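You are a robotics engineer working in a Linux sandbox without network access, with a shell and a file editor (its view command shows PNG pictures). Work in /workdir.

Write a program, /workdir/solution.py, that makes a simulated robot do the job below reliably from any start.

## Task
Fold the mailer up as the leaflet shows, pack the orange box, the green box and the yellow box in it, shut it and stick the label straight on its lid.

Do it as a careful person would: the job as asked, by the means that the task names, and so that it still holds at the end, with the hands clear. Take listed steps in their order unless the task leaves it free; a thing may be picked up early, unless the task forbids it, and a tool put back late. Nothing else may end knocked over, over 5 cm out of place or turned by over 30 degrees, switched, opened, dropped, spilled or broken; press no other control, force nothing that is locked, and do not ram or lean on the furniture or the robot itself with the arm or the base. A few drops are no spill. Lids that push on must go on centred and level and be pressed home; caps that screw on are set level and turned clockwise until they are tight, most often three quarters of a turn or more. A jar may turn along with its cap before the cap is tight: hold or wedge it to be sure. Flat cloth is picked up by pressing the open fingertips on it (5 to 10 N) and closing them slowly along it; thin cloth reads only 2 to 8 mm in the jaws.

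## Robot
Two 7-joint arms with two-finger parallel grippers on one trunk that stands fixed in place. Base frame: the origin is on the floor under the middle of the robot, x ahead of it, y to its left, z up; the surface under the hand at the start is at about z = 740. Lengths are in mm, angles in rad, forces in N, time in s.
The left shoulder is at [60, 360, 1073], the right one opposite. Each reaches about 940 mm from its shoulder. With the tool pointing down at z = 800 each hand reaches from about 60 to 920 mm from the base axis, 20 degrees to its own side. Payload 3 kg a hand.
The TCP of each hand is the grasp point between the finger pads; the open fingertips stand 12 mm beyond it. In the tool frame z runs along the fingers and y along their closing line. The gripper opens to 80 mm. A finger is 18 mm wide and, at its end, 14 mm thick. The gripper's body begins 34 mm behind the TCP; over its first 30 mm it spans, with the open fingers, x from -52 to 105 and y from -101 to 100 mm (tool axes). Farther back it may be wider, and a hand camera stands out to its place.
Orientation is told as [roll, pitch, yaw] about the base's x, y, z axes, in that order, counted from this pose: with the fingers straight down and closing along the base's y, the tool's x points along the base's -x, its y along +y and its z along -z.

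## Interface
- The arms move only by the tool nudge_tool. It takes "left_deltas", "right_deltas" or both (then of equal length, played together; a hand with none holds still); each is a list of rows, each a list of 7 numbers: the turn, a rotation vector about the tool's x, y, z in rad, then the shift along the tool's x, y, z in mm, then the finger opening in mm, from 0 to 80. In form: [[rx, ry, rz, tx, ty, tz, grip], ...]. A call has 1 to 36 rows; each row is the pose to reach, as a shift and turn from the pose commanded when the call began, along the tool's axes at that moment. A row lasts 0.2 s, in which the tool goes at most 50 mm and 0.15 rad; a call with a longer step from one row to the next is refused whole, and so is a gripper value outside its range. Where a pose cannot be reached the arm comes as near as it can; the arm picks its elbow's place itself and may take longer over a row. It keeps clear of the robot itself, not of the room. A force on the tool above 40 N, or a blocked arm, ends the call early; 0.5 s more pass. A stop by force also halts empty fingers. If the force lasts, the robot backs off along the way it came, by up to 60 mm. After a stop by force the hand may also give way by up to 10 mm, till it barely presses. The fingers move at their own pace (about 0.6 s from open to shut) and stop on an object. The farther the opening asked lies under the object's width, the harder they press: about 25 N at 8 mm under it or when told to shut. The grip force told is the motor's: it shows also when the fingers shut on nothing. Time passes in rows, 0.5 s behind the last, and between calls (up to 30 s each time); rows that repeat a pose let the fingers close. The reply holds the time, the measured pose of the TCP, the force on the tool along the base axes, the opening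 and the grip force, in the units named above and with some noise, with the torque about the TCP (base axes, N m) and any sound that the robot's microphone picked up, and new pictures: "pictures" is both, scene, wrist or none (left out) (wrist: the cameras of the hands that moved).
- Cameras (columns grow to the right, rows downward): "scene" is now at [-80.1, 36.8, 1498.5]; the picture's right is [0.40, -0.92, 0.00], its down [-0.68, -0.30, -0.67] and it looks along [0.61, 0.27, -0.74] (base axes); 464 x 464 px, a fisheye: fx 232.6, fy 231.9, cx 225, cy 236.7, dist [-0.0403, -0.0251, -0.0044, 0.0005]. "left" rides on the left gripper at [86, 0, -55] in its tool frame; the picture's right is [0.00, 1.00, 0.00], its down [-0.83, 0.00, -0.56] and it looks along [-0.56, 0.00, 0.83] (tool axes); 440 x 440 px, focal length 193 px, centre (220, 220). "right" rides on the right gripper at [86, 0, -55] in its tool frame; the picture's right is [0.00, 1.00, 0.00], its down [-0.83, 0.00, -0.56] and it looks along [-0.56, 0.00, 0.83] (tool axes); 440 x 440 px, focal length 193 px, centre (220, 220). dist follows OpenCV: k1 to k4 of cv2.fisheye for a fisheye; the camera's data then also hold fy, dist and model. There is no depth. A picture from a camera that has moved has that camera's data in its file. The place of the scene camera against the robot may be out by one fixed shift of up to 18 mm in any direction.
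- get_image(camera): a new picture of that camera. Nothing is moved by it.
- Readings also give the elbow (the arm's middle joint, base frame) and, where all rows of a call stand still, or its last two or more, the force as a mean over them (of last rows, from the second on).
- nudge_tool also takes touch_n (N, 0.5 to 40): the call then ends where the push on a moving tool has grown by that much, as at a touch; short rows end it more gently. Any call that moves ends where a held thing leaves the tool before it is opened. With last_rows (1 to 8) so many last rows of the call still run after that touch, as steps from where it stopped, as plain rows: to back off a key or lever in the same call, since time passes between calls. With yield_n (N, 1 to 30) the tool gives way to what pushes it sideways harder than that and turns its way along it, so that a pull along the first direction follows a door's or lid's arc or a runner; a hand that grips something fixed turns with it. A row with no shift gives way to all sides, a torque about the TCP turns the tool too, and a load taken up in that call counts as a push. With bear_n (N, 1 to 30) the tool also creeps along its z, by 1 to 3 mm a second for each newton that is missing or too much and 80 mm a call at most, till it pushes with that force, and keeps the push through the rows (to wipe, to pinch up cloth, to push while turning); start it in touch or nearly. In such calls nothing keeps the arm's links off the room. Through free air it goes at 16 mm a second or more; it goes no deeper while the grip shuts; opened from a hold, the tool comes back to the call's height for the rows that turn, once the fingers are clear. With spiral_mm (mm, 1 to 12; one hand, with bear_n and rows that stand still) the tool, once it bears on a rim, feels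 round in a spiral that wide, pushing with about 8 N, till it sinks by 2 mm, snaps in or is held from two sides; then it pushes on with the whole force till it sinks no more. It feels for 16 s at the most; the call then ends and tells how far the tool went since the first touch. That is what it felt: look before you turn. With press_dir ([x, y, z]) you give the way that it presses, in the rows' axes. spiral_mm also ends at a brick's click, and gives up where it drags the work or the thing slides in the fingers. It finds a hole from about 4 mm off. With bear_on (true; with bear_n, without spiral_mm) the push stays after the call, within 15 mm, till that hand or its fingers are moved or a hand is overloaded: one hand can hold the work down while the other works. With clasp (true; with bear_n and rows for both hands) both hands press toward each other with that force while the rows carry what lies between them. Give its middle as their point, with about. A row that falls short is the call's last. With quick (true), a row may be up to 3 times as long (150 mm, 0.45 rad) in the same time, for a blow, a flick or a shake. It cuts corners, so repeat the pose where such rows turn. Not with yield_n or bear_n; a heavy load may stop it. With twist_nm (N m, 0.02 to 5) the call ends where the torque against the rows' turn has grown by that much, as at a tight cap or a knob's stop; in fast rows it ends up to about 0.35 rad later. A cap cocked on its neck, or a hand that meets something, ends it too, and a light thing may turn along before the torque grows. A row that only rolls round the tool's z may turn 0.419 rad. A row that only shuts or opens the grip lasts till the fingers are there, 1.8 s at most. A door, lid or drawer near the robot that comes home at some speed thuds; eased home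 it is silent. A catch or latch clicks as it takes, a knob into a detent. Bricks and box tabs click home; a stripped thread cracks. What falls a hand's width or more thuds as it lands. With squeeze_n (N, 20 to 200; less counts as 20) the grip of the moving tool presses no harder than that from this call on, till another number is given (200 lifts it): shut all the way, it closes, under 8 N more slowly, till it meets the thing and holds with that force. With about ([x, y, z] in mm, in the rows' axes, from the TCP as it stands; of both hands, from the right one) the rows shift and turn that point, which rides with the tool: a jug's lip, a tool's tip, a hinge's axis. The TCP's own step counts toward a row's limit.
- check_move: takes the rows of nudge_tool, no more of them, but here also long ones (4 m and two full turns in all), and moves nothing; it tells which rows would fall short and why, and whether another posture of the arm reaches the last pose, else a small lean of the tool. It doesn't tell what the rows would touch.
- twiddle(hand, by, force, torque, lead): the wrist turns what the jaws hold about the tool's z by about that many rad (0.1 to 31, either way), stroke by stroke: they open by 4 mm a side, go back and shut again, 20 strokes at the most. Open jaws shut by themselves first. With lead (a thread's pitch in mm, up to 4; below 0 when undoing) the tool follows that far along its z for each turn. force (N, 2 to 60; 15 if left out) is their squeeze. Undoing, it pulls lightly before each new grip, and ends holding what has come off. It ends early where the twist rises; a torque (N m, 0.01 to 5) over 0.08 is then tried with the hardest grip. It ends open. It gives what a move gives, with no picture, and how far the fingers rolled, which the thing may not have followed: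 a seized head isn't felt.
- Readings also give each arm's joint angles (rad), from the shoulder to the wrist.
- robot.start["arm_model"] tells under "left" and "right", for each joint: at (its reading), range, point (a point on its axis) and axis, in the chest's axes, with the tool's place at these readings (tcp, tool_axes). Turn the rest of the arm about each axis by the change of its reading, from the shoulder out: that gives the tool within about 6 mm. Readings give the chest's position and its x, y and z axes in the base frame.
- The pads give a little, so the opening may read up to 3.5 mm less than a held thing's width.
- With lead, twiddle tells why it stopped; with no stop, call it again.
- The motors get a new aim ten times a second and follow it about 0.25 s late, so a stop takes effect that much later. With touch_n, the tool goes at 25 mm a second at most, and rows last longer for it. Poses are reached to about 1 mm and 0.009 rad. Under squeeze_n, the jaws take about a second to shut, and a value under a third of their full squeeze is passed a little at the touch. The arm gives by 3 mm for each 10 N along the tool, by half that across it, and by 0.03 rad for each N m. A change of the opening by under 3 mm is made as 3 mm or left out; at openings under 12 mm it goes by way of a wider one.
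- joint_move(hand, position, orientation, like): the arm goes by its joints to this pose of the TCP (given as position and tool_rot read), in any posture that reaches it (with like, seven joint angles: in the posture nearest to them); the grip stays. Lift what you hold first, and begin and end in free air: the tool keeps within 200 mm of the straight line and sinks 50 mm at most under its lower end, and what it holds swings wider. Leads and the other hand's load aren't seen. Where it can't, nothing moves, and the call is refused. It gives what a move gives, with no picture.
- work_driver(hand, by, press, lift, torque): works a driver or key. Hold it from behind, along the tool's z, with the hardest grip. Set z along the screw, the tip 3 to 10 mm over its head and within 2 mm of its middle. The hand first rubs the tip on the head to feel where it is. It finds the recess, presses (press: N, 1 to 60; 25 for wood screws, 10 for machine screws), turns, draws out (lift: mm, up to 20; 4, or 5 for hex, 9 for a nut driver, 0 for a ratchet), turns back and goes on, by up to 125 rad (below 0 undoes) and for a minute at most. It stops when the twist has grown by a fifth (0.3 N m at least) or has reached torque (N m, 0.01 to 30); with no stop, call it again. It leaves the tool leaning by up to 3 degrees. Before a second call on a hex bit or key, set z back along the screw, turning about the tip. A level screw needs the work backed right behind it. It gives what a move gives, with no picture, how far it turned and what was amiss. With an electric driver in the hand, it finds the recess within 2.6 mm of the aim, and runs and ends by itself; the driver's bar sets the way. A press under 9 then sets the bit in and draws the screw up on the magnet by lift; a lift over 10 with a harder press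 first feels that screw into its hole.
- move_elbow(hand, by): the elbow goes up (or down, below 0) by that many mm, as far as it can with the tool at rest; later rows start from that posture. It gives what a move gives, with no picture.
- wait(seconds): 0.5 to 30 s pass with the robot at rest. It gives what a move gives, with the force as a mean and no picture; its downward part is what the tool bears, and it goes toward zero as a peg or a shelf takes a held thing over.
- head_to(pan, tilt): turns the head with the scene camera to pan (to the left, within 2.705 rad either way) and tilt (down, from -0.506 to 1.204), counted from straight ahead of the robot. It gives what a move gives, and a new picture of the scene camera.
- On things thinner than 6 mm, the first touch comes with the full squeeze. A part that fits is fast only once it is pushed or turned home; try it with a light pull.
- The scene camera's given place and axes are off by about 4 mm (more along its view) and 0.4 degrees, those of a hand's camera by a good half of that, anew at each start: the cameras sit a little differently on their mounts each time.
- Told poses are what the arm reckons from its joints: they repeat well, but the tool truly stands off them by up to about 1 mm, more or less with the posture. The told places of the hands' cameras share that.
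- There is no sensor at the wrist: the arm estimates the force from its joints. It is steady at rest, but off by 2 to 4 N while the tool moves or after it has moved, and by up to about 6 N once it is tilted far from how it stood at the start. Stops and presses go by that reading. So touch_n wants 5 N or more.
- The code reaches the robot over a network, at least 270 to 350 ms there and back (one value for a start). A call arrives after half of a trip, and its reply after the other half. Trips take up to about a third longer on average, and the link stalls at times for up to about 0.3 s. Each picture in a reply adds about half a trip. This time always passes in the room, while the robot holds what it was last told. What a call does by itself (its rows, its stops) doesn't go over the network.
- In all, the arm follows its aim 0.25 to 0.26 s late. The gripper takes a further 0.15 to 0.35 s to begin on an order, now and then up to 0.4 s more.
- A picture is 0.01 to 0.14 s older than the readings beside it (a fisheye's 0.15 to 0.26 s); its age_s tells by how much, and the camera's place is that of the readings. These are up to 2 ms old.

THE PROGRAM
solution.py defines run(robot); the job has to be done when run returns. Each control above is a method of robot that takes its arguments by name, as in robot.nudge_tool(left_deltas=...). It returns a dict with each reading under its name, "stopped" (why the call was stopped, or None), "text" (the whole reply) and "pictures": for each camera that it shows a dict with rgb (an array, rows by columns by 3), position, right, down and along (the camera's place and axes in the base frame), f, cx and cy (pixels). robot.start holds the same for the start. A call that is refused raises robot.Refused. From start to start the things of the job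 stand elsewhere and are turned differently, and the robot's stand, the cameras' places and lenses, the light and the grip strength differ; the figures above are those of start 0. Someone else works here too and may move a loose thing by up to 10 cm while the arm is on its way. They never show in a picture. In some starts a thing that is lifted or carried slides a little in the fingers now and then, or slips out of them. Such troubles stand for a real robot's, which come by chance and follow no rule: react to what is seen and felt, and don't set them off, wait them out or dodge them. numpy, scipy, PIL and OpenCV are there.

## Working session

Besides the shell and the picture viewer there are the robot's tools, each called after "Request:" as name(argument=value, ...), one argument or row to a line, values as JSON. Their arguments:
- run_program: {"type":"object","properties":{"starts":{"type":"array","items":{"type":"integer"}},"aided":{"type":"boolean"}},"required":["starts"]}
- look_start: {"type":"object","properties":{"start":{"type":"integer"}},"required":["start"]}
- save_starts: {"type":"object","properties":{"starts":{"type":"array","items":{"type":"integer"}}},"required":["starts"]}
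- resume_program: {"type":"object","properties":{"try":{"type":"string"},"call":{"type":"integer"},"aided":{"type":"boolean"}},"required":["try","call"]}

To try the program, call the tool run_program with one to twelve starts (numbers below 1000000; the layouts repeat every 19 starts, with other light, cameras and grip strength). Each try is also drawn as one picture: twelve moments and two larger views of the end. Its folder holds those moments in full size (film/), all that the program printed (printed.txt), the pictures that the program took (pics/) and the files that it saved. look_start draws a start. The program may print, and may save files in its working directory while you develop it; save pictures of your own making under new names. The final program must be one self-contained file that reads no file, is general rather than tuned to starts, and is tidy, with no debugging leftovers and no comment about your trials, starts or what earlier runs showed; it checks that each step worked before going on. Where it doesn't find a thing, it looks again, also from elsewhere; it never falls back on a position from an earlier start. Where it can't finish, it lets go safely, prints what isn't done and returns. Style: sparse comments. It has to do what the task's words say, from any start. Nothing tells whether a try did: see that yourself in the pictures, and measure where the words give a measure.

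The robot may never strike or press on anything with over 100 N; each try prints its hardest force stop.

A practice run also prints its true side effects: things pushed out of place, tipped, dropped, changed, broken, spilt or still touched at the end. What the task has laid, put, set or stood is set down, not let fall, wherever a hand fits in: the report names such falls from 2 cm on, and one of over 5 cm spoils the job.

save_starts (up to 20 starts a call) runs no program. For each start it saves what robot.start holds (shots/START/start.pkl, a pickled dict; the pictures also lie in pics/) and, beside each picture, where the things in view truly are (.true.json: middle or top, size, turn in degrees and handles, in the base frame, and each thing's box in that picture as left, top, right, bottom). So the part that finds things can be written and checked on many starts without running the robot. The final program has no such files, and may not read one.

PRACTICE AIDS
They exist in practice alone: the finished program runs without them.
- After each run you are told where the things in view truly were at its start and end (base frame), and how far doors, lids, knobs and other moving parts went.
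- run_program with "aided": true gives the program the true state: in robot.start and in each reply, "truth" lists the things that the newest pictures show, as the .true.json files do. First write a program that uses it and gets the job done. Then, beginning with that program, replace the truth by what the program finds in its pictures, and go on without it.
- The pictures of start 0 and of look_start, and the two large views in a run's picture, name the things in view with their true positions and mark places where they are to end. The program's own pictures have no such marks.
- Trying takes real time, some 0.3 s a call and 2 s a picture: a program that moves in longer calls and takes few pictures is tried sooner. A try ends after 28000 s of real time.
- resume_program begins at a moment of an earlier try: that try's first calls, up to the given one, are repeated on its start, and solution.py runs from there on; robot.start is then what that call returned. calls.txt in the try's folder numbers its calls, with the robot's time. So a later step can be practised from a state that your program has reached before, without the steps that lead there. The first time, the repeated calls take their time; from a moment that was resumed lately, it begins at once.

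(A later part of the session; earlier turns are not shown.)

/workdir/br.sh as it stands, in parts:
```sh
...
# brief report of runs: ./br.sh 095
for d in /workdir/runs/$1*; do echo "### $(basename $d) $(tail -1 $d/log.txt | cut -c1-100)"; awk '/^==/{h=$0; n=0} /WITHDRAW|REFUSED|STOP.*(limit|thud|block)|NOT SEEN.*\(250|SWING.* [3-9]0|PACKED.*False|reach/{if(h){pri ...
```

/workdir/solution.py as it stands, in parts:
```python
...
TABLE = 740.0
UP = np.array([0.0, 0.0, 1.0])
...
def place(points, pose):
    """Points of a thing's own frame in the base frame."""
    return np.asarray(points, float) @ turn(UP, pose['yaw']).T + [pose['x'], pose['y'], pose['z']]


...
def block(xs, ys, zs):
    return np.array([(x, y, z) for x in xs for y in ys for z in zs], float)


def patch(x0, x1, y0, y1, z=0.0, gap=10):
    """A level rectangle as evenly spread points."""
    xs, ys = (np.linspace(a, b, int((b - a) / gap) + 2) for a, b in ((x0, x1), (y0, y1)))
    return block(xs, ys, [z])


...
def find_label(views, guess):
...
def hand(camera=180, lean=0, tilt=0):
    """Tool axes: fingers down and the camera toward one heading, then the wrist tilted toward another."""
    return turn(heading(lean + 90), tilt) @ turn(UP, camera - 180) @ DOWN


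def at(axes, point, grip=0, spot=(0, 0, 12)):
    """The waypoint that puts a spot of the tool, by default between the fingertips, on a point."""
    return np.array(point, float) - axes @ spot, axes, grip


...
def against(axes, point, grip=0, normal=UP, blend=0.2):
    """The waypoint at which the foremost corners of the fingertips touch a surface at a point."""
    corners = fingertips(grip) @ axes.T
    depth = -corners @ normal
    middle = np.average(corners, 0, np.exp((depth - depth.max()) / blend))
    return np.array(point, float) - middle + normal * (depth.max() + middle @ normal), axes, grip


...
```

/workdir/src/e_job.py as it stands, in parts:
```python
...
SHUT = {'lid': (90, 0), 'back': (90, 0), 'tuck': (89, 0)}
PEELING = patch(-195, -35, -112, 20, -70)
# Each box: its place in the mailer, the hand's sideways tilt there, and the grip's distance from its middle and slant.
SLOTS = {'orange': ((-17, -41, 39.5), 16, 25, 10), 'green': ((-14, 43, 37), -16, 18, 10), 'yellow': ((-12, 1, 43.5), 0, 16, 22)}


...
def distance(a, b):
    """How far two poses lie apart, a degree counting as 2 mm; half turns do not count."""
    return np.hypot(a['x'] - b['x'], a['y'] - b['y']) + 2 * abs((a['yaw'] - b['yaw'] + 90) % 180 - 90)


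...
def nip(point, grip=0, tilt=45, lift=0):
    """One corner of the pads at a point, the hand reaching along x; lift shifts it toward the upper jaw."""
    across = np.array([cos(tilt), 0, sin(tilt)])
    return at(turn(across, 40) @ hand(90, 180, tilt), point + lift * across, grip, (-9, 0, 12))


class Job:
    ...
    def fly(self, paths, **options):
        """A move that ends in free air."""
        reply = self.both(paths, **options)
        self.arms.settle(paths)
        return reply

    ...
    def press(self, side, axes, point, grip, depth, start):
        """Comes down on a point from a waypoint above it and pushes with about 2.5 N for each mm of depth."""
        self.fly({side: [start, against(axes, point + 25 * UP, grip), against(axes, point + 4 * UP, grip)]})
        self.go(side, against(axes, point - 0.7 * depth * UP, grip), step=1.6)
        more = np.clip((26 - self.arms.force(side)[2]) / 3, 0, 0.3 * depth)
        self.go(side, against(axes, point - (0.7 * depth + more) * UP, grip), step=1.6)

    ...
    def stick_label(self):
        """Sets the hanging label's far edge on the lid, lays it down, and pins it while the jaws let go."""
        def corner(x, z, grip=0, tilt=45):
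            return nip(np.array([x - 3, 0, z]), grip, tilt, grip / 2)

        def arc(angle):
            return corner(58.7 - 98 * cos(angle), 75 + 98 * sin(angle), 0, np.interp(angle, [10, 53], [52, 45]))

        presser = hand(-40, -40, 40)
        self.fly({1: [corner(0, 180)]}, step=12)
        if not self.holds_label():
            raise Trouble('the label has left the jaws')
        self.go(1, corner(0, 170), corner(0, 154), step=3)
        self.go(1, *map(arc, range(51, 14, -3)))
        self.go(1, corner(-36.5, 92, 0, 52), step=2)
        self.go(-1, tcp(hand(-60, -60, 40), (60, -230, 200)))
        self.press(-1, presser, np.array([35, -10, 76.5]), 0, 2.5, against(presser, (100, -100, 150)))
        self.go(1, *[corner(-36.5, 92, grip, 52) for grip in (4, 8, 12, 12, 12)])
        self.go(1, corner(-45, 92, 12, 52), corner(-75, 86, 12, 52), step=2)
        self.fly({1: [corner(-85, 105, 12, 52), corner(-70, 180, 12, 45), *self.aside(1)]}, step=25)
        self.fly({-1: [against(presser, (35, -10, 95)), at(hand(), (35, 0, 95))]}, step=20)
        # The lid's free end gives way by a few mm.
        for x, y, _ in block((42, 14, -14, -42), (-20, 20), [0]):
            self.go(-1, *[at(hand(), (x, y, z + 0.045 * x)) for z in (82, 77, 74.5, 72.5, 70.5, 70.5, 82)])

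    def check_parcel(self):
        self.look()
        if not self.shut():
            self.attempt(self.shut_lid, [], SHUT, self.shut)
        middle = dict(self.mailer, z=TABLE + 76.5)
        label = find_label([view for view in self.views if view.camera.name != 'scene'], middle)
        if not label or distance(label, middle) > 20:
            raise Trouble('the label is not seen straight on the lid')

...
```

View /workdir/v/rm148.png

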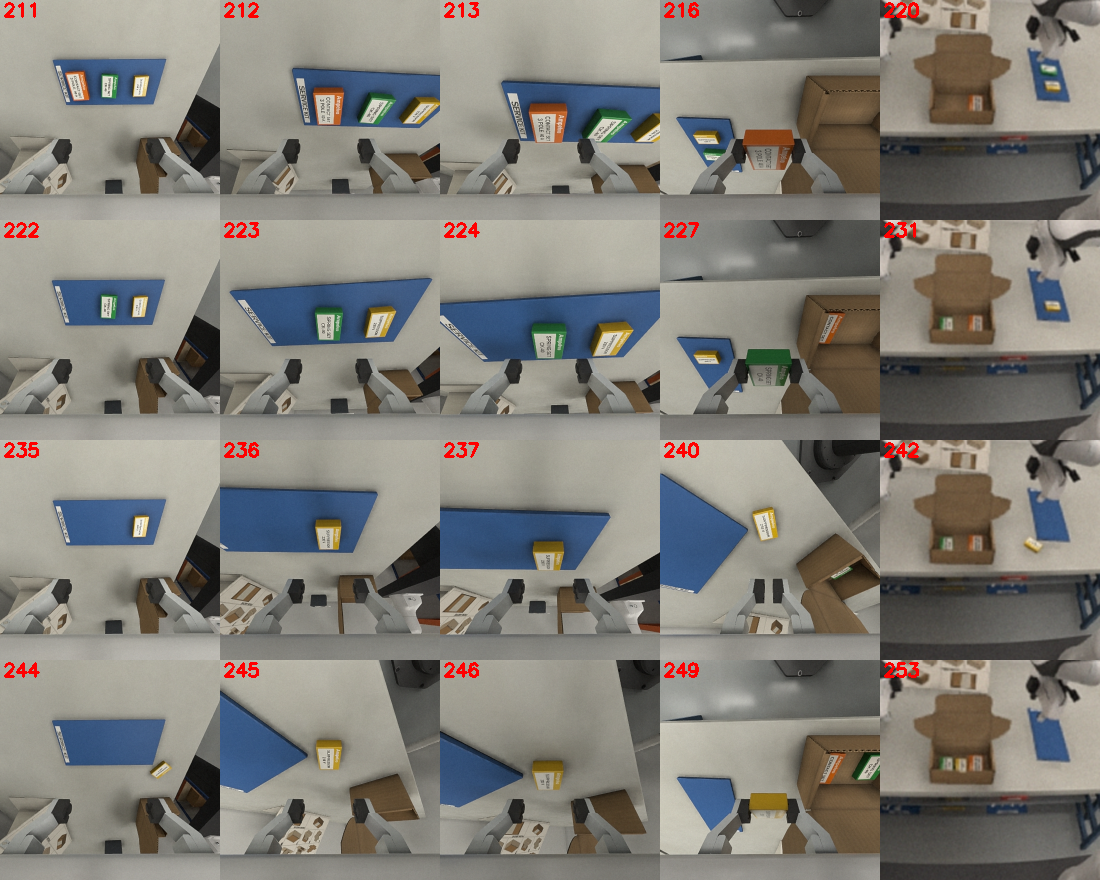

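View /workdir/v/rm161.png

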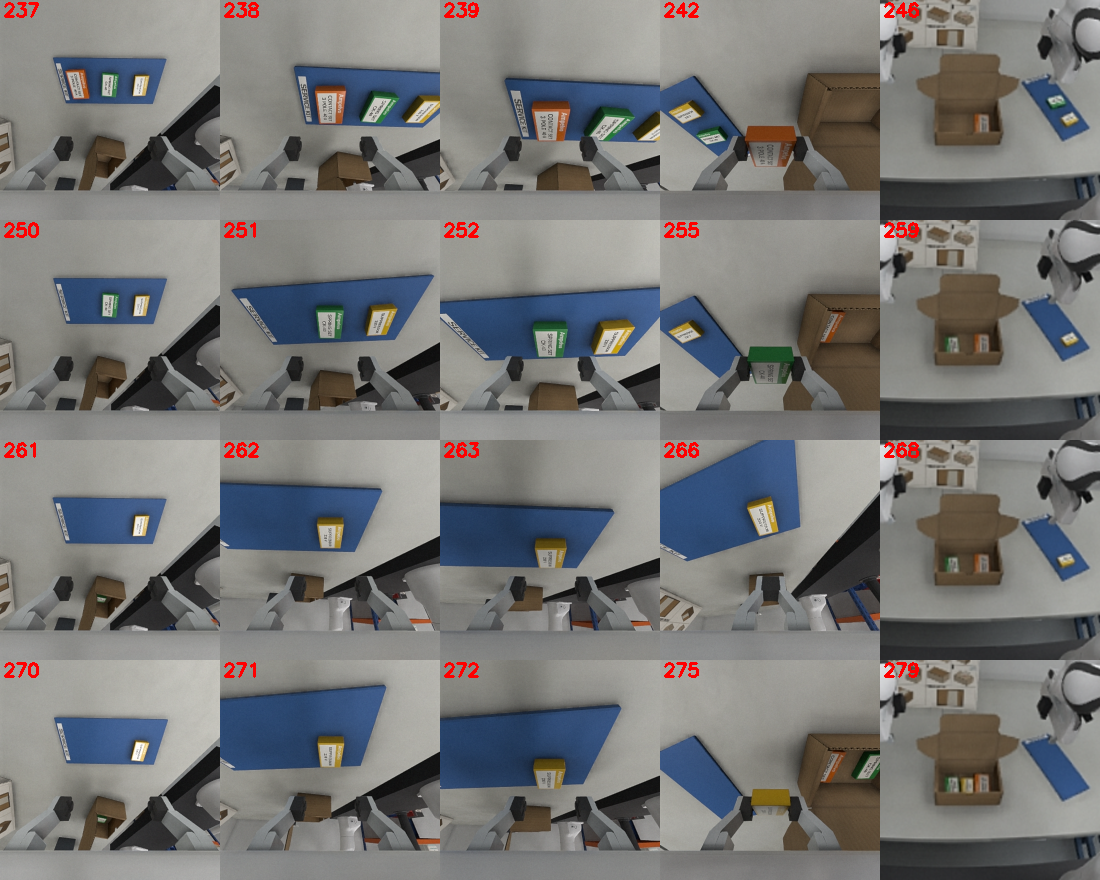

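View /workdir/v/rm164.png

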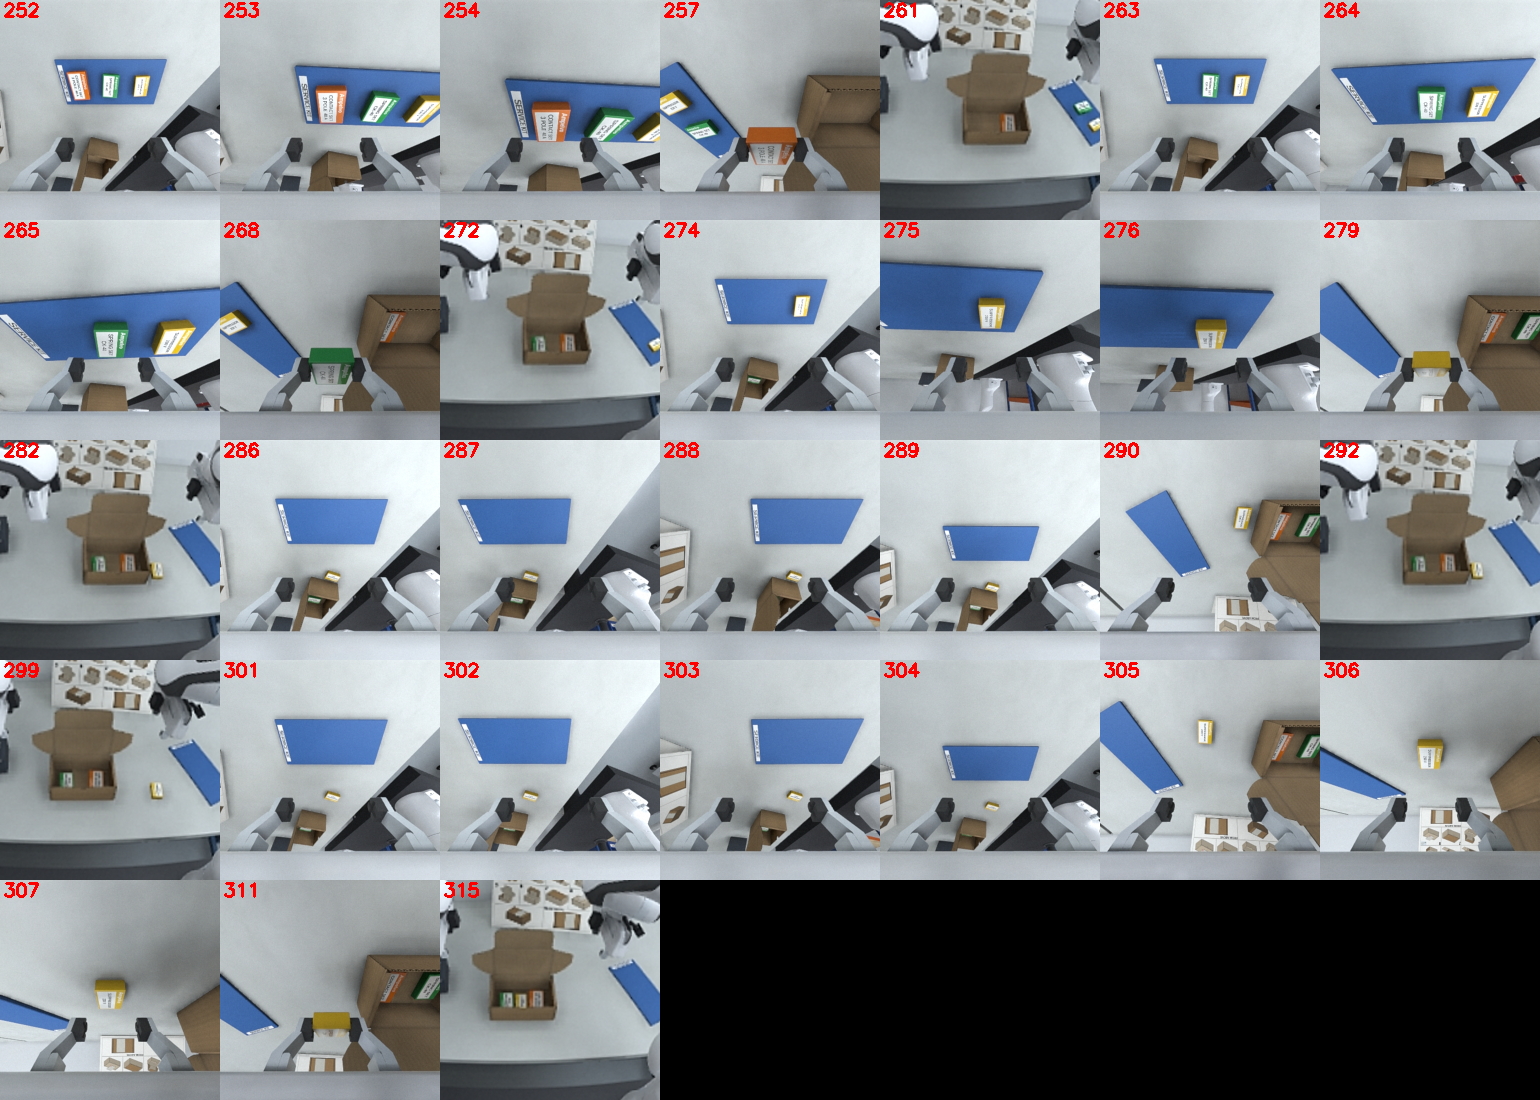

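```bash
cd /workdir && for f in runs/1[0-3]*/log.txt; do awk -v f=$(basename $(dirname $f)) '/^==/{h=$0} /left the tool/ && h~/pack/{print f, h, substr($0,1,150)}' $f; done | sed 's/attempt:[0-9]* //g; s/<lambda>:[0-9]* //g' | cut -c1-210
```

```text
104_start28 == 13 pack the yellow box call 227 233 t=826 pack:1222  r[4] e=0.0,-0.2,0.4 w=0.0 STOP stopped in row 4 (right hand): the held thing left the tool; the commanded pose is now the
104_start28 == 13 pack the yellow box call 227    WITHDRAW stopped in row 4 (right hand): the held thing left the tool; pack:1222 go:710 both:707 move:559
114_start68 == 11 pack the orange box call 196 203 t=699 pack:1242  r[14] e=2.1,-3.9,0.4 w=12.2 STOP stopped in row 13 (right hand): the held thing left the tool; the commanded pose is now th heard
114_start68 == 11 pack the orange box call 196    WITHDRAW stopped in row 13 (right hand): the held thing left the tool pack:1242 peek:792 fly:724 both:717 move:567
118_start90 == 13 pack the yellow box call 239 245 t=834 pack:1249  r[4] e=-0.3,0.1,-0.4 w=8.2 STOP stopped in row 4 (right hand): the held thing left the tool; the commanded pose is now the
118_start90 == 13 pack the yellow box call 239    WITHDRAW stopped in row 4 (right hand): the held thing left the tool; pack:1249 go:723 both:720 move:570
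118_start94 == 11 pack the orange box call 209 215 t=753 pack:1249  r[4] e=-0.3,-0.5,-16.3 w=0.0 STOP stopped in row 4 (right hand): the held thing left the tool; the commanded pose is now the
118_start94 == 11 pack the orange box call 209    WITHDRAW stopped in row 4 (right hand): the held thing left the tool; pack:1249 go:723 both:720 move:570
124_start107 == 12 pack the green box call 217 223 t=773 pack:1249  r[4] e=0.3,0.3,-3.0 w=30.4 STOP stopped in row 4 (right hand): the held thing left the tool; the commanded pose is now the
124_start107 == 12 pack the green box call 217    WITHDRAW stopped in row 4 (right hand): the held thing left the tool; pack:1249 go:723 both:720 move:570
124_start107 == 12 pack the green box call 217 233 t=801 pack:1249  r[4] e=-0.2,-0.5,-4.9 w=0.0 STOP stopped in row 4 (right hand): the held thing left the tool; the commanded pose is now the
124_start107 == 12 pack the green box call 217    WITHDRAW stopped in row 4 (right hand): the held thing left the tool; pack:1249 go:723 both:720 move:570
124_start109 == 13 pack the yellow box call 199 205 t=708 pack:1249  r[4] e=0.5,-0.4,-4.2 w=0.0 STOP stopped in row 4 (right hand): the held thing left the tool; the commanded pose is now the
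124_start109 == 13 pack the yellow box call 199    WITHDRAW stopped in row 4 (right hand): the held thing left the tool; pack:1249 go:723 both:720 move:570
125_start123 == 12 pack the green box call 225 231 t=777 pack:1250  r[4] e=-0.6,-0.8,0.1 w=25.8 STOP stopped in row 4 (right hand): the held thing left the tool; the commanded pose is now the
125_start123 == 12 pack the green box call 225    WITHDRAW stopped in row 4 (right hand): the held thing left the tool; pack:1250 go:723 both:720 move:570
125_start123 == 12 pack the green box call 225 242 t=805 pack:1251  r[14] e=84.3,-145.7,-11.2 w=0.0 STOP stopped in row 6 (right hand): the held thing left the tool; the commanded pose is now the h
125_start123 == 12 pack the green box call 225    WITHDRAW stopped in row 6 (right hand): the held thing left the tool; pack:1251 peek:795 fly:727 both:720 move:570
127_start116 == 11 pack the orange box call 197 216 t=797 pack:1299  r[4] e=-0.1,-0.0,-5.4 w=0.0 STOP stopped in row 4 (right hand): the held thing left the tool; the commanded pose is now the
127_start116 == 11 pack the orange box call 197    WITHDRAW stopped in row 4 (right hand): the held thing left the tool; pack:1299 go:728 both:725 move:570
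129_start123 == 12 pack the green box call 226 237 t=850 pack:1300  r[4] e=-0.3,0.4,-0.2 w=23.4 STOP stopped in row 4 (right hand): the held thing left the tool; the commanded pose is now the
129_start123 == 12 pack the green box call 226    WITHDRAW stopped in row 4 (right hand): the held thing left the tool; pack:1300 go:728 both:725 move:570
131_start126 == 11 pack the orange box call 201 208 t=740 pack:1337  r[17] e=76.7,-71.2,-4.9 w=0.0 STOP stopped in row 10 (right hand): the held thing left the tool; the commanded pose is now th
131_start126 == 11 pack the orange box call 201    WITHDRAW stopped in row 10 (right hand): the held thing left the tool pack:1337 peek:813 fly:745 both:738 move:583
131_start126 == 11 pack the orange box call 201 217 t=767 pack:1333  r[4] e=-0.6,-0.3,-10.3 w=0.0 STOP stopped in row 4 (right hand): the held thing left the tool; the commanded pose is now the
131_start126 == 11 pack the orange box call 201    WITHDRAW stopped in row 4 (right hand): the held thing left the tool; pack:1333 go:741 both:738 move:583
131_start127 == 12 pack the green box call 200 206 t=717 pack:1333  r[4] e=-0.4,0.1,-0.2 w=18.7 STOP stopped in row 4 (right hand): the held thing left the tool; the commanded pose is now the
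131_start127 == 12 pack the green box call 200    WITHDRAW stopped in row 4 (right hand): the held thing left the tool; pack:1333 go:741 both:738 move:583
135_start141 == 13 pack the yellow box call 204 211 t=728 pack:1343  r[18] e=199.9,-135.6,-10.1 w=0.0 STOP stopped in row 4 (right hand): the held thing left the tool; the commanded pose is now the 
135_start141 == 13 pack the yellow box call 204    WITHDRAW stopped in row 4 (right hand): the held thing left the tool; pack:1343 peek:813 fly:745 both:738 move:583
135_start144 == 13 pack the yellow box call 214 222 t=767 pack:1346  r[9] e=-8.0,-104.4,68.7 w=0.0 STOP stopped in row 3 (right hand): the held thing left the tool; the commanded pose is now the hea
135_start144 == 13 pack the yellow box call 214    WITHDRAW stopped in row 3 (right hand): the held thing left the tool; pack:1346 go:741 both:738 move:583
48:ctx16: shut_lid reworked (press on arc r=41..43, guard slide), half-open retry tested OK. Batch 124 (aided 100-111): 12/12.
```

```bash
cd /workdir && ls v | grep -i -E "leaf|lf" ; ls runs/137_start169/pics | tail -8; ls runs/137_start169/film
```

```text
320_left.json
320_left.png
345_left.json
345_left.png
345_right.json
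345_right.png
345_scene.json
345_scene.png
00_0s.png
01_25s.png
02_82s.png
03_128s.png
04_226s.png
05_301s.png
06_444s.png
07_594s.png
08_699s.png
09_802s.png
10_979s.png
11_1072s.png
```

```bash
cd /workdir && python3 - <<'E'
import cv2,glob,numpy as np
d='runs/137_start169/pics/'
a=cv2.imread(d+'345_left.png'); b=cv2.imread(d+'345_right.png')
s=cv2.imread(d+'345_scene.png')[130:300,150:320]
s=cv2.resize(s,(880,880),interpolation=cv2.INTER_CUBIC)
cv2.imwrite('v/fin.png',np.hstack([np.vstack([a,b]),s]))
E
```

```text
(no output)
```

View /workdir/v/fin.png

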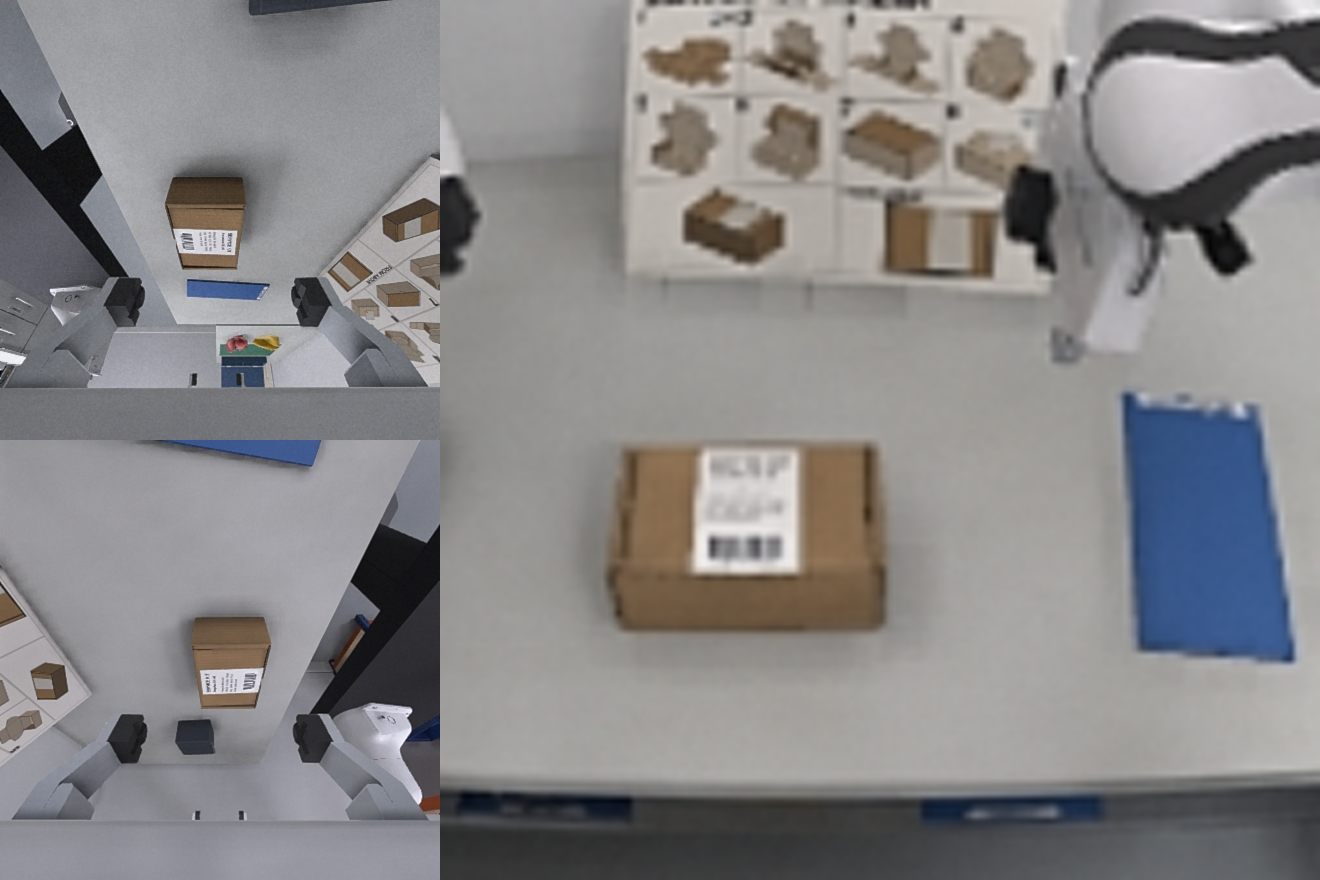

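```bash
cd /workdir && ls runs/137_start169/pics | grep png | head -14 | tr '\n' ' '; python3 - <<'E'
import cv2,glob,numpy as np
T=[]
for d in ['runs/137_start169','runs/136_start155','runs/137_start164']:
    fs=sorted(glob.glob(d+'/pics/*_left.png'))[1:4]+sorted(glob.glob(d+'/pics/*_right.png'))[1:4]
    T.append(np.hstack([cv2.resize(cv2.imread(f),(250,250),interpolation=cv2.INTER_AREA) for f in fs])); print(fs)
cv2.imwrite('v/lf.png',np.vstack(T))
E
```

```text
000_left.png 000_right.png 000_scene.png 001_scene.png 002_left.png 002_right.png 002_scene.png 003_left.png 003_right.png 003_scene.png 004_left.png 004_right.png 004_scene.png 005_left.png ['runs/137_start169/pics/002_left.png', 'runs/137_start169/pics/003_left.png', 'runs/137_start169/pics/004_left.png', 'runs/137_start169/pics/002_right.png', 'runs/137_start169/pics/003_right.png', 'runs/137_start169/pics/004_right.png']
['runs/136_start155/pics/002_left.png', 'runs/136_start155/pics/003_left.png', 'runs/136_start155/pics/004_left.png', 'runs/136_start155/pics/002_right.png', 'runs/136_start155/pics/003_right.png', 'runs/136_start155/pics/004_right.png']
['runs/137_start164/pics/002_left.png', 'runs/137_start164/pics/003_left.png', 'runs/137_start164/pics/004_left.png', 'runs/137_start164/pics/002_right.png', 'runs/137_start164/pics/003_right.png', 'runs/137_start164/pics/004_right.png']
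```

View /workdir/v/lf.png

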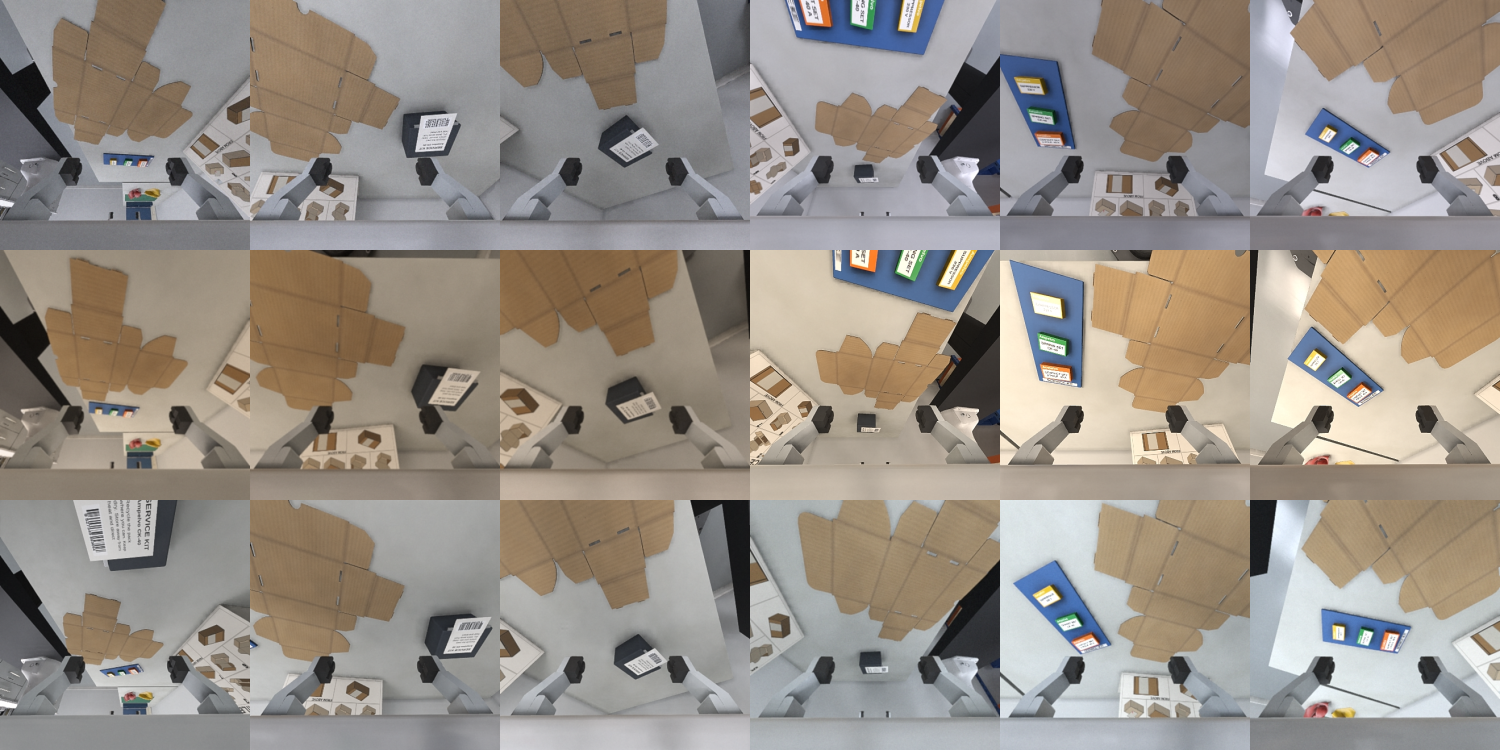

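```bash
cd /workdir && python3 - <<'E'
import cv2,numpy as np
a=cv2.imread('runs/137_start169/pics/003_right.png')[295:385,150:330][::-1,::-1]
b=cv2.imread('runs/137_start164/pics/003_right.png')[295:385,195:375][::-1,::-1]
cv2.imwrite('v/lf2.png',cv2.resize(np.vstack([a,b]),None,fx=5,fy=5,interpolation=cv2.INTER_CUBIC))
E
```

```text
(no output)
```

View /workdir/v/lf2.png

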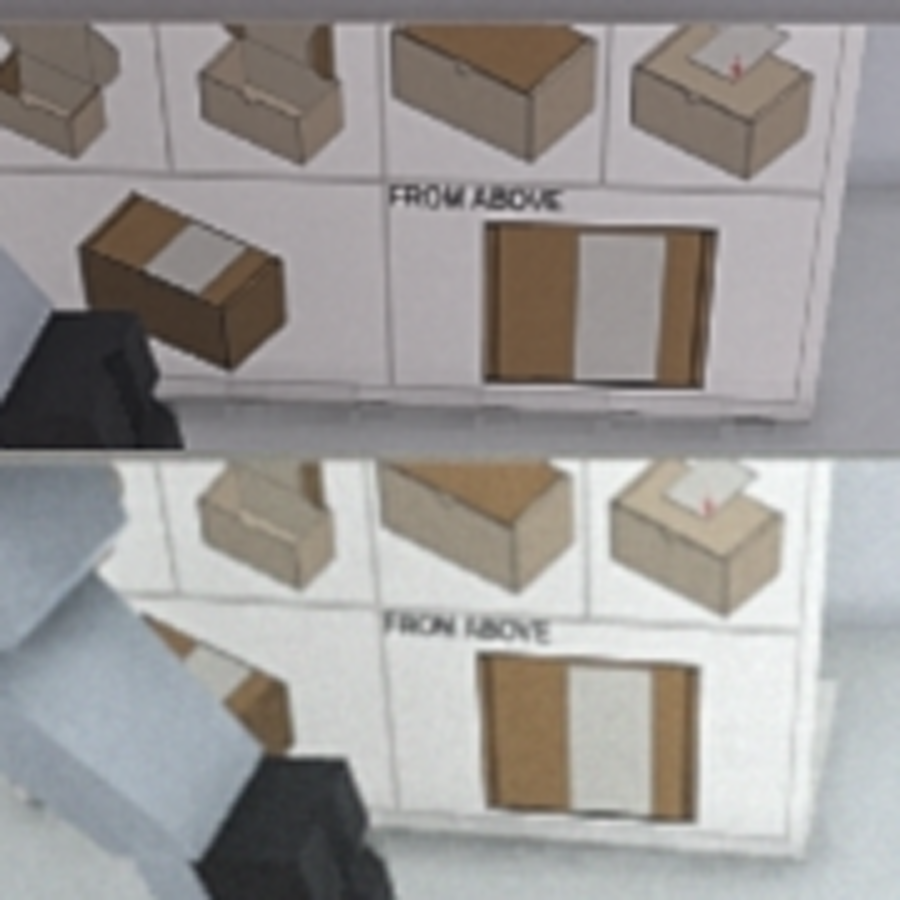

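```bash
cd /workdir && cp -r src src_ctx18 && python3 - <<'E'
p='src/e_job.py'; s=open(p).read()
def rep(a,b):
    global s
    assert s.count(a)==1,a
    s=s.replace(a,b)
rep("PEELING = patch(-195, -35, -112, 20, -70)\n","PEELING = patch(-195, -35, -112, 20, -70)\n# The leaflet shows the label a little right of the lid's middle.\nLABEL_Y = -15\n")
rep("return nip(np.array([x - 3, 0, z]), grip, tilt, grip / 2)","return nip(np.array([x - 3, LABEL_Y, z]), grip, tilt, grip / 2)")
rep("presser = hand(-40, -40, 40)\n","presser, spot = hand(-40, -40, 40), np.array([35, LABEL_Y - 10, 76.5])\n")
rep("self.press(-1, presser, np.array([35, -10, 76.5]), 0, 2.5, against(presser, (100, -100, 150)))","self.press(-1, presser, spot, 0, 2.5, against(presser, spot + (65, -90, 74)))")
rep("self.fly({-1: [against(presser, (35, -10, 95)), at(hand(), (35, 0, 95))]}, step=20)","self.fly({-1: [against(presser, spot + 18.5 * UP), at(hand(), (35, LABEL_Y, 95))]}, step=20)")
rep("block((42, 14, -14, -42), (-20, 20), [0])","block((42, 14, -14, -42), (LABEL_Y - 20, LABEL_Y + 20), [0])")
rep("""        middle = dict(self.mailer, z=TABLE + 76.5)
        label = find_label([view for view in self.views if view.camera.name != 'scene'], middle)
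        if not label or distance(label, middle) > 20:""","""        wanted = dict(self.mailer, **dict(zip('xyz', place((0, LABEL_Y, 76.5), self.mailer))))
        label = find_label([view for view in self.views if view.camera.name != 'scene'], wanted)
        if not label or distance(label, wanted) > 20:""")
open(p,'w').write(s)
E
python3 build.py final && diff final_136.py solution.py; cp solution.py final_138.py
```

```text
638a639,640
> # The leaflet shows the label a little right of the lid's middle.
> LABEL_Y = -15
1457c1459
<             return nip(np.array([x - 3, 0, z]), grip, tilt, grip / 2)
---
>             return nip(np.array([x - 3, LABEL_Y, z]), grip, tilt, grip / 2)
1462c1464
<         presser = hand(-40, -40, 40)
---
>         presser, spot = hand(-40, -40, 40), np.array([35, LABEL_Y - 10, 76.5])
1470c1472
<         self.press(-1, presser, np.array([35, -10, 76.5]), 0, 2.5, against(presser, (100, -100, 150)))
---
>         self.press(-1, presser, spot, 0, 2.5, against(presser, spot + (65, -90, 74)))
1474c1476
<         self.fly({-1: [against(presser, (35, -10, 95)), at(hand(), (35, 0, 95))]}, step=20)
---
>         self.fly({-1: [against(presser, spot + 18.5 * UP), at(hand(), (35, LABEL_Y, 95))]}, step=20)
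1476c1478
<         for x, y, _ in block((42, 14, -14, -42), (-20, 20), [0]):
---
>         for x, y, _ in block((42, 14, -14, -42), (LABEL_Y - 20, LABEL_Y + 20), [0]):
1483,1485c1485,1487
<         middle = dict(self.mailer, z=TABLE + 76.5)
<         label = find_label([view for view in self.views if view.camera.name != 'scene'], middle)
<         if not label or distance(label, middle) > 20:
---
>         wanted = dict(self.mailer, **dict(zip('xyz', place((0, LABEL_Y, 76.5), self.mailer))))
>         label = find_label([view for view in self.views if view.camera.name != 'scene'], wanted)
>         if not label or distance(label, wanted) > 20:
```

Request:
run_program(
  starts=[172,173,174,175,176,177,178,179,180,181,182,183],
)

```text
start 172: the program ran to its end; ended at 1032 s after 289 calls; force stops 1, the hardest at 40 N; side effects: none; picture: runs/138_start172/film.png
truly, at the start (base frame, mm): mailer middle [483.0, 99.0, 741.0], turned -61.0 degrees; orange box middle [537.0, -299.0, 756.0], turned -84.0 degrees; mailer inside top [486.0, 101.0, 743.0], turned -61.0 degrees; green box middle [621.0, -295.0, 756.0], turned -91.0 degrees; yellow box middle [705.0, -290.0, 756.0], turned -85.0 degrees; label middle [591.0, 443.0, 815.0], turned -96.0 degrees; service kit board middle [622.0, -295.0, 744.0], turned -87.0 degrees; mailer back wall middle [569.0, 147.0, 741.0], turned to -0.0 degrees (shut 90.0, open 0.0); mailer left back ear middle [507.0, 253.0, 741.0], turned to 0.0 degrees (shut 90.0, open 0.0); mailer left outer wall middle [417.0, 217.0, 741.0], turned to 0.0 degrees (shut 90.0, open 0.0); mailer lid middle [653.0, 194.0, 741.0], turned to -0.0 degrees (shut 90.0, open 0.0); mailer left wall top middle [397.0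, 252.0, 741.0], turned to 0.0 degrees (shut 90.0, open 0.0); mailer front wall middle [398.0, 51.0, 741.0], turned to 0.0 degrees (shut 90.0, open 0.0); mailer right back ear middle [627.0, 39.0, 741.0], turned to 0.0 degrees (shut 90.0, open 0.0); mailer left lid wing middle [597.0, 294.0, 741.0], turned to 0.0 degrees (shut 90.0, open 0.0); mailer right outer wall middle [549.0, -19.0, 741.0], turned to 0.0 degrees (shut 90.0, open 0.0)
truly, at the end (base frame, mm): label middle [474.0, 40.0, 814.0], turned -90.0 degrees; label feeder middle [617.0, 440.0, 777.0], turned -96.0 degrees; service kit board middle [622.0, -295.0, 744.0], turned -87.0 degrees; mailer left wall top middle [471.0, 150.0, 814.0], turned to 93.0 degrees (shut 90.0, open 0.0); mailer right wall top middle [473.0, -41.0, 815.0], turned to 80.0 degrees (shut 90.0, open 0.0); mailer left outer wall middle [471.0, 153.0, 778.0], turned to 89.6 degrees (shut 90.0, open 0.0); mailer right outer wall middle [473.0, -44.0, 778.0], turned to 89.7 degrees (shut 90.0, open 0.0); mailer left lid wing middle [473.0, 141.0, 785.0], turned to 90.2 degrees (shut 90.0, open 0.0); mailer left inner wall middle [471.0, 146.0, 778.0], turned to 86.4 degrees (shut 90.0, open 0.0); mailer right inner wall middle [473.0, -37.0, 780.0], turned to 99.3 degrees (shut 90.0, open 0.0); mailer lid middle [473.0, 54.0, 812.0], turned to 91.5 degrees (shut 90.0, open 0.0); mailer back wall middle [533.0, 55.0, 778.0], turned to 90.7 degrees (shut 90.0, open 0.0); mailer front wall middle [410.0, 54.0, 778.0], turned to 89.4 degrees (shut 90.0, open 0.0)
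truly, parts that move: mailer back wall turns from 90 (shut) to 0 (open) degrees: -0 at the start, -0 to 144.3 on the way, 90.7 at the end; mailer left back ear turns from 90 (shut) to 0 (open) degrees: 0 at the start, -18.8 to 145.4 on the way, 89.6 at the end; mailer left outer wall turns from 90 (shut) to 0 (open) degrees: 0 at the start, -1.1 to 90.4 on the way, 89.6 at the end; mailer lid turns from 90 (shut) to 0 (open) degrees: -0 at the start, -2.7 to 91.5 on the way, 91.5 at the end; mailer left wall top turns from 90 (shut) to 0 (open) degrees: 0 at the start, -1.1 to 94.6 on the way, 93 at the end; mailer front wall turns from 90 (shut) to 0 (open) degrees: 0 at the start, 0 to 152.1 on the way, 89.4 at the end; mailer right back ear turns from 90 (shut) to 0 (open) degrees: 0 at the start, -18.8 to 151.8 on the way, 89.6 at the end; mailer left lid wing turns from 90 (shut) to 0 (open) degrees: 0 at the start, -1.1 to 154.9 on the way, 90.2 at the end
The mailer is folded, packed, shut and labelled.

start 173: the program ran to its end; ended at 1085 s after 315 calls; force stops 1, the hardest at 40 N; side effects: none; picture: runs/138_start173/film.png
truly, at the start (base frame, mm): mailer middle [455.0, -37.0, 741.0], turned -91.0 degrees; orange box middle [673.0, -384.0, 756.0], turned 88.0 degrees; mailer inside top [459.0, -37.0, 743.0], turned -91.0 degrees; green box middle [590.0, -376.0, 756.0], turned 81.0 degrees; yellow box middle [506.0, -368.0, 756.0], turned 87.0 degrees; label middle [618.0, 248.0, 815.0], turned -61.0 degrees; service kit board middle [589.0, -376.0, 744.0], turned 85.0 degrees; mailer right inner wall middle [452.0, -251.0, 741.0], turned to 0.0 degrees (shut 90.0, open 0.0); mailer left back ear middle [554.0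, 84.0, 741.0], turned to 0.0 degrees (shut 90.0, open 0.0); mailer left outer wall middle [457.0, 98.0, 741.0], turned to 0.0 degrees (shut 90.0, open 0.0); mailer back wall middle [553.0, -39.0, 741.0], turned to -0.0 degrees (shut 90.0, open 0.0); mailer right wall top middle [453.0, -212.0, 741.0], turned to 0.0 degrees (shut 90.0, open 0.0); mailer left wall top middle [458.0, 138.0, 741.0], turned to 0.0 degrees (shut 90.0, open 0.0); mailer left lid wing middle [651.0, 74.0, 741.0], turned to 0.0 degrees (shut 90.0, open 0.0); mailer left inner wall middle [458.0, 177.0, 741.0], turned to 0.0 degrees (shut 90.0, open 0.0); mailer lid middle [650.0, -40.0, 741.0], turned to -0.0 degrees (shut 90.0, open 0.0)
truly, at the end (base frame, mm): label middle [491.0, -71.0, 814.0], turned -88.0 degrees; label feeder middle [641.0, 260.0, 777.0], turned -61.0 degrees; service kit board middle [589.0, -376.0, 744.0], turned 85.0 degrees; mailer right wall top middle [489.0, -153.0, 815.0], turned to 84.7 degrees (shut 90.0, open 0.0); mailer left wall top middle [486.0, 37.0, 815.0], turned to 83.0 degrees (shut 90.0, open 0.0); mailer right outer wall middle [489.0, -157.0, 778.0], turned to 89.6 degrees (shut 90.0, open 0.0); mailer left outer wall middle [486.0, 40.0, 778.0], turned to 89.7 degrees (shut 90.0, open 0.0); mailer right inner wall middle [489.0, -149.0, 779.0], turned to 94.7 degrees (shut 90.0, open 0.0); mailer left inner wall middle [486.0, 33.0, 779.0], turned to 96.4 degrees (shut 90.0, open 0.0); mailer lid middle [488.0, -58.0, 812.0], turned to 91.5 degrees (shut 90.0, open 0.0); mailer back wall middle [549.0, -57.0, 778.0], turned to 90.7 degrees (shut 90.0, open 0.0); mailer front wall middle [426.0, -59.0, 778.0], turned to 89.4 degrees (shut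 90.0, open 0.0)
truly, parts that move: mailer right inner wall turns from 90 (shut) to 0 (open) degrees: 0 at the start, 0 to 133.2 on the way, 94.7 at the end; mailer left back ear turns from 90 (shut) to 0 (open) degrees: 0 at the start, -19.6 to 147.6 on the way, 89.6 at the end; mailer left outer wall turns from 90 (shut) to 0 (open) degrees: 0 at the start, -0.8 to 90.4 on the way, 89.7 at the end; mailer back wall turns from 90 (shut) to 0 (open) degrees: -0 at the start, -0 to 144.6 on the way, 90.7 at the end; mailer right wall top turns from 90 (shut) to 0 (open) degrees: 0 at the start, -0.9 to 86 on the way, 84.7 at the end; mailer left wall top turns from 90 (shut) to 0 (open) degrees: 0 at the start, -1 to 86.1 on the way, 83 at the end; mailer left lid wing turns from 90 (shut) to 0 (open) degrees: 0 at the start, -0.7 to 156 on the way, 91.5 at the end; mailer left inner wall turns from 90 (shut) to 0 (open) degrees: 0 at the start, 0 to 133.4 on the way, 96.4 at the end
The mailer is folded, packed, shut and labelled.

start 174: the program ran to its end; ended at 1101 s after 305 calls; force stops 0; side effects: none; picture: runs/138_start174/film.png
truly, at the start (base frame, mm): mailer middle [415.0, 44.0, 741.0], turned -103.0 degrees; orange box middle [535.0, -328.0, 756.0], turned 80.0 degrees; mailer inside top [419.0, 43.0, 743.0], turned -103.0 degrees; green box middle [453.0, -309.0, 756.0], turned 73.0 degrees; yellow box middle [371.0, -290.0, 756.0], turned 79.0 degrees; label middle [548.0, 419.0, 815.0], turned -97.0 degrees; mailer left lid wing middle [631.0, 112.0, 741.0], turned to 0.0 degrees (shut 90.0, open 0.0); label feeder middle [574.0, 416.0, 777.0], turned -97.0 degrees; mailer left back ear middle [537.0, 142.0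, 741.0], turned to 0.0 degrees (shut 90.0, open 0.0); service kit board middle [452.0, -309.0, 744.0], turned 77.0 degrees; mailer left inner wall middle [463.0, 252.0, 741.0], turned to 0.0 degrees (shut 90.0, open 0.0); mailer left wall top middle [455.0, 214.0, 741.0], turned to 0.0 degrees (shut 90.0, open 0.0); mailer left outer wall middle [446.0, 175.0, 741.0], turned to 0.0 degrees (shut 90.0, open 0.0); mailer right lid wing middle [579.0, -111.0, 741.0], turned to 0.0 degrees (shut 90.0, open 0.0); mailer right back ear middle [482.0, -97.0, 741.0], turned to 0.0 degrees (shut 90.0, open 0.0); mailer lid middle [605.0, 0.0, 741.0], turned to -0.0 degrees (shut 90.0, open 0.0)
truly, at the end (base frame, mm): label middle [494.0, 39.0, 814.0], turned -90.0 degrees; mailer left wall top middle [494.0, 148.0, 814.0], turned to 92.0 degrees (shut 90.0, open 0.0); mailer left lid wing middle [495.0, 140.0, 785.0], turned to 90.9 degrees (shut 90.0, open 0.0); mailer left outer wall middle [494.0, 152.0, 778.0], turned to 89.6 degrees (shut 90.0, open 0.0); mailer left inner wall middle [494.0, 145.0, 778.0], turned to 87.4 degrees (shut 90.0, open 0.0); mailer lid middle [493.0, 53.0, 812.0], turned to 91.5 degrees (shut 90.0, open 0.0); service kit board middle [452.0, -309.0, 744.0], turned 77.0 degrees; label feeder middle [574.0, 416.0, 777.0], turned -97.0 degrees; mailer back wall middle [554.0, 53.0, 778.0], turned to 90.7 degrees (shut 90.0, open 0.0); mailer front wall middle [431.0, 54.0, 778.0], turned to 89.6 degrees (shut 90.0, open 0.0); mailer right wall top middle [492.0, -42.0, 815.0], turned to 79.4 degrees (shut 90.0, open 0.0); mailer right outer wall middle [492.0, -45.0, 778.0], turned to 89.7 degrees (shut 90.0, open 0.0); mailer right inner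 wall middle [492.0, -38.0, 780.0], turned to 100.0 degrees (shut 90.0, open 0.0)
truly, parts that move: mailer left lid wing turns from 90 (shut) to 0 (open) degrees: 0 at the start, -1.5 to 156 on the way, 90.9 at the end; mailer left back ear turns from 90 (shut) to 0 (open) degrees: 0 at the start, -18.4 to 147.3 on the way, 89.6 at the end; mailer left inner wall turns from 90 (shut) to 0 (open) degrees: 0 at the start, 0 to 131.6 on the way, 87.4 at the end; mailer left wall top turns from 90 (shut) to 0 (open) degrees: 0 at the start, -1 to 94.9 on the way, 92 at the end; mailer left outer wall turns from 90 (shut) to 0 (open) degrees: 0 at the start, -1 to 90.4 on the way, 89.6 at the end; mailer right lid wing turns from 90 (shut) to 0 (open) degrees: 0 at the start, -2.3 to 157.4 on the way, 89.8 at the end; mailer right back ear turns from 90 (shut) to 0 (open) degrees: 0 at the start, -18.5 to 150.3 on the way, 89.6 at the end; mailer lid turns from 90 (shut) to 0 (open) degrees: -0 at the start, -1.8 to 91.5 on the way, 91.5 at the end
The mailer is folded, packed, shut and labelled.

start 175: the program ran to its end; ended at 1091 s after 316 calls; force stops 1, the hardest at 40 N; side effects: none; picture: runs/138_start175/film.png
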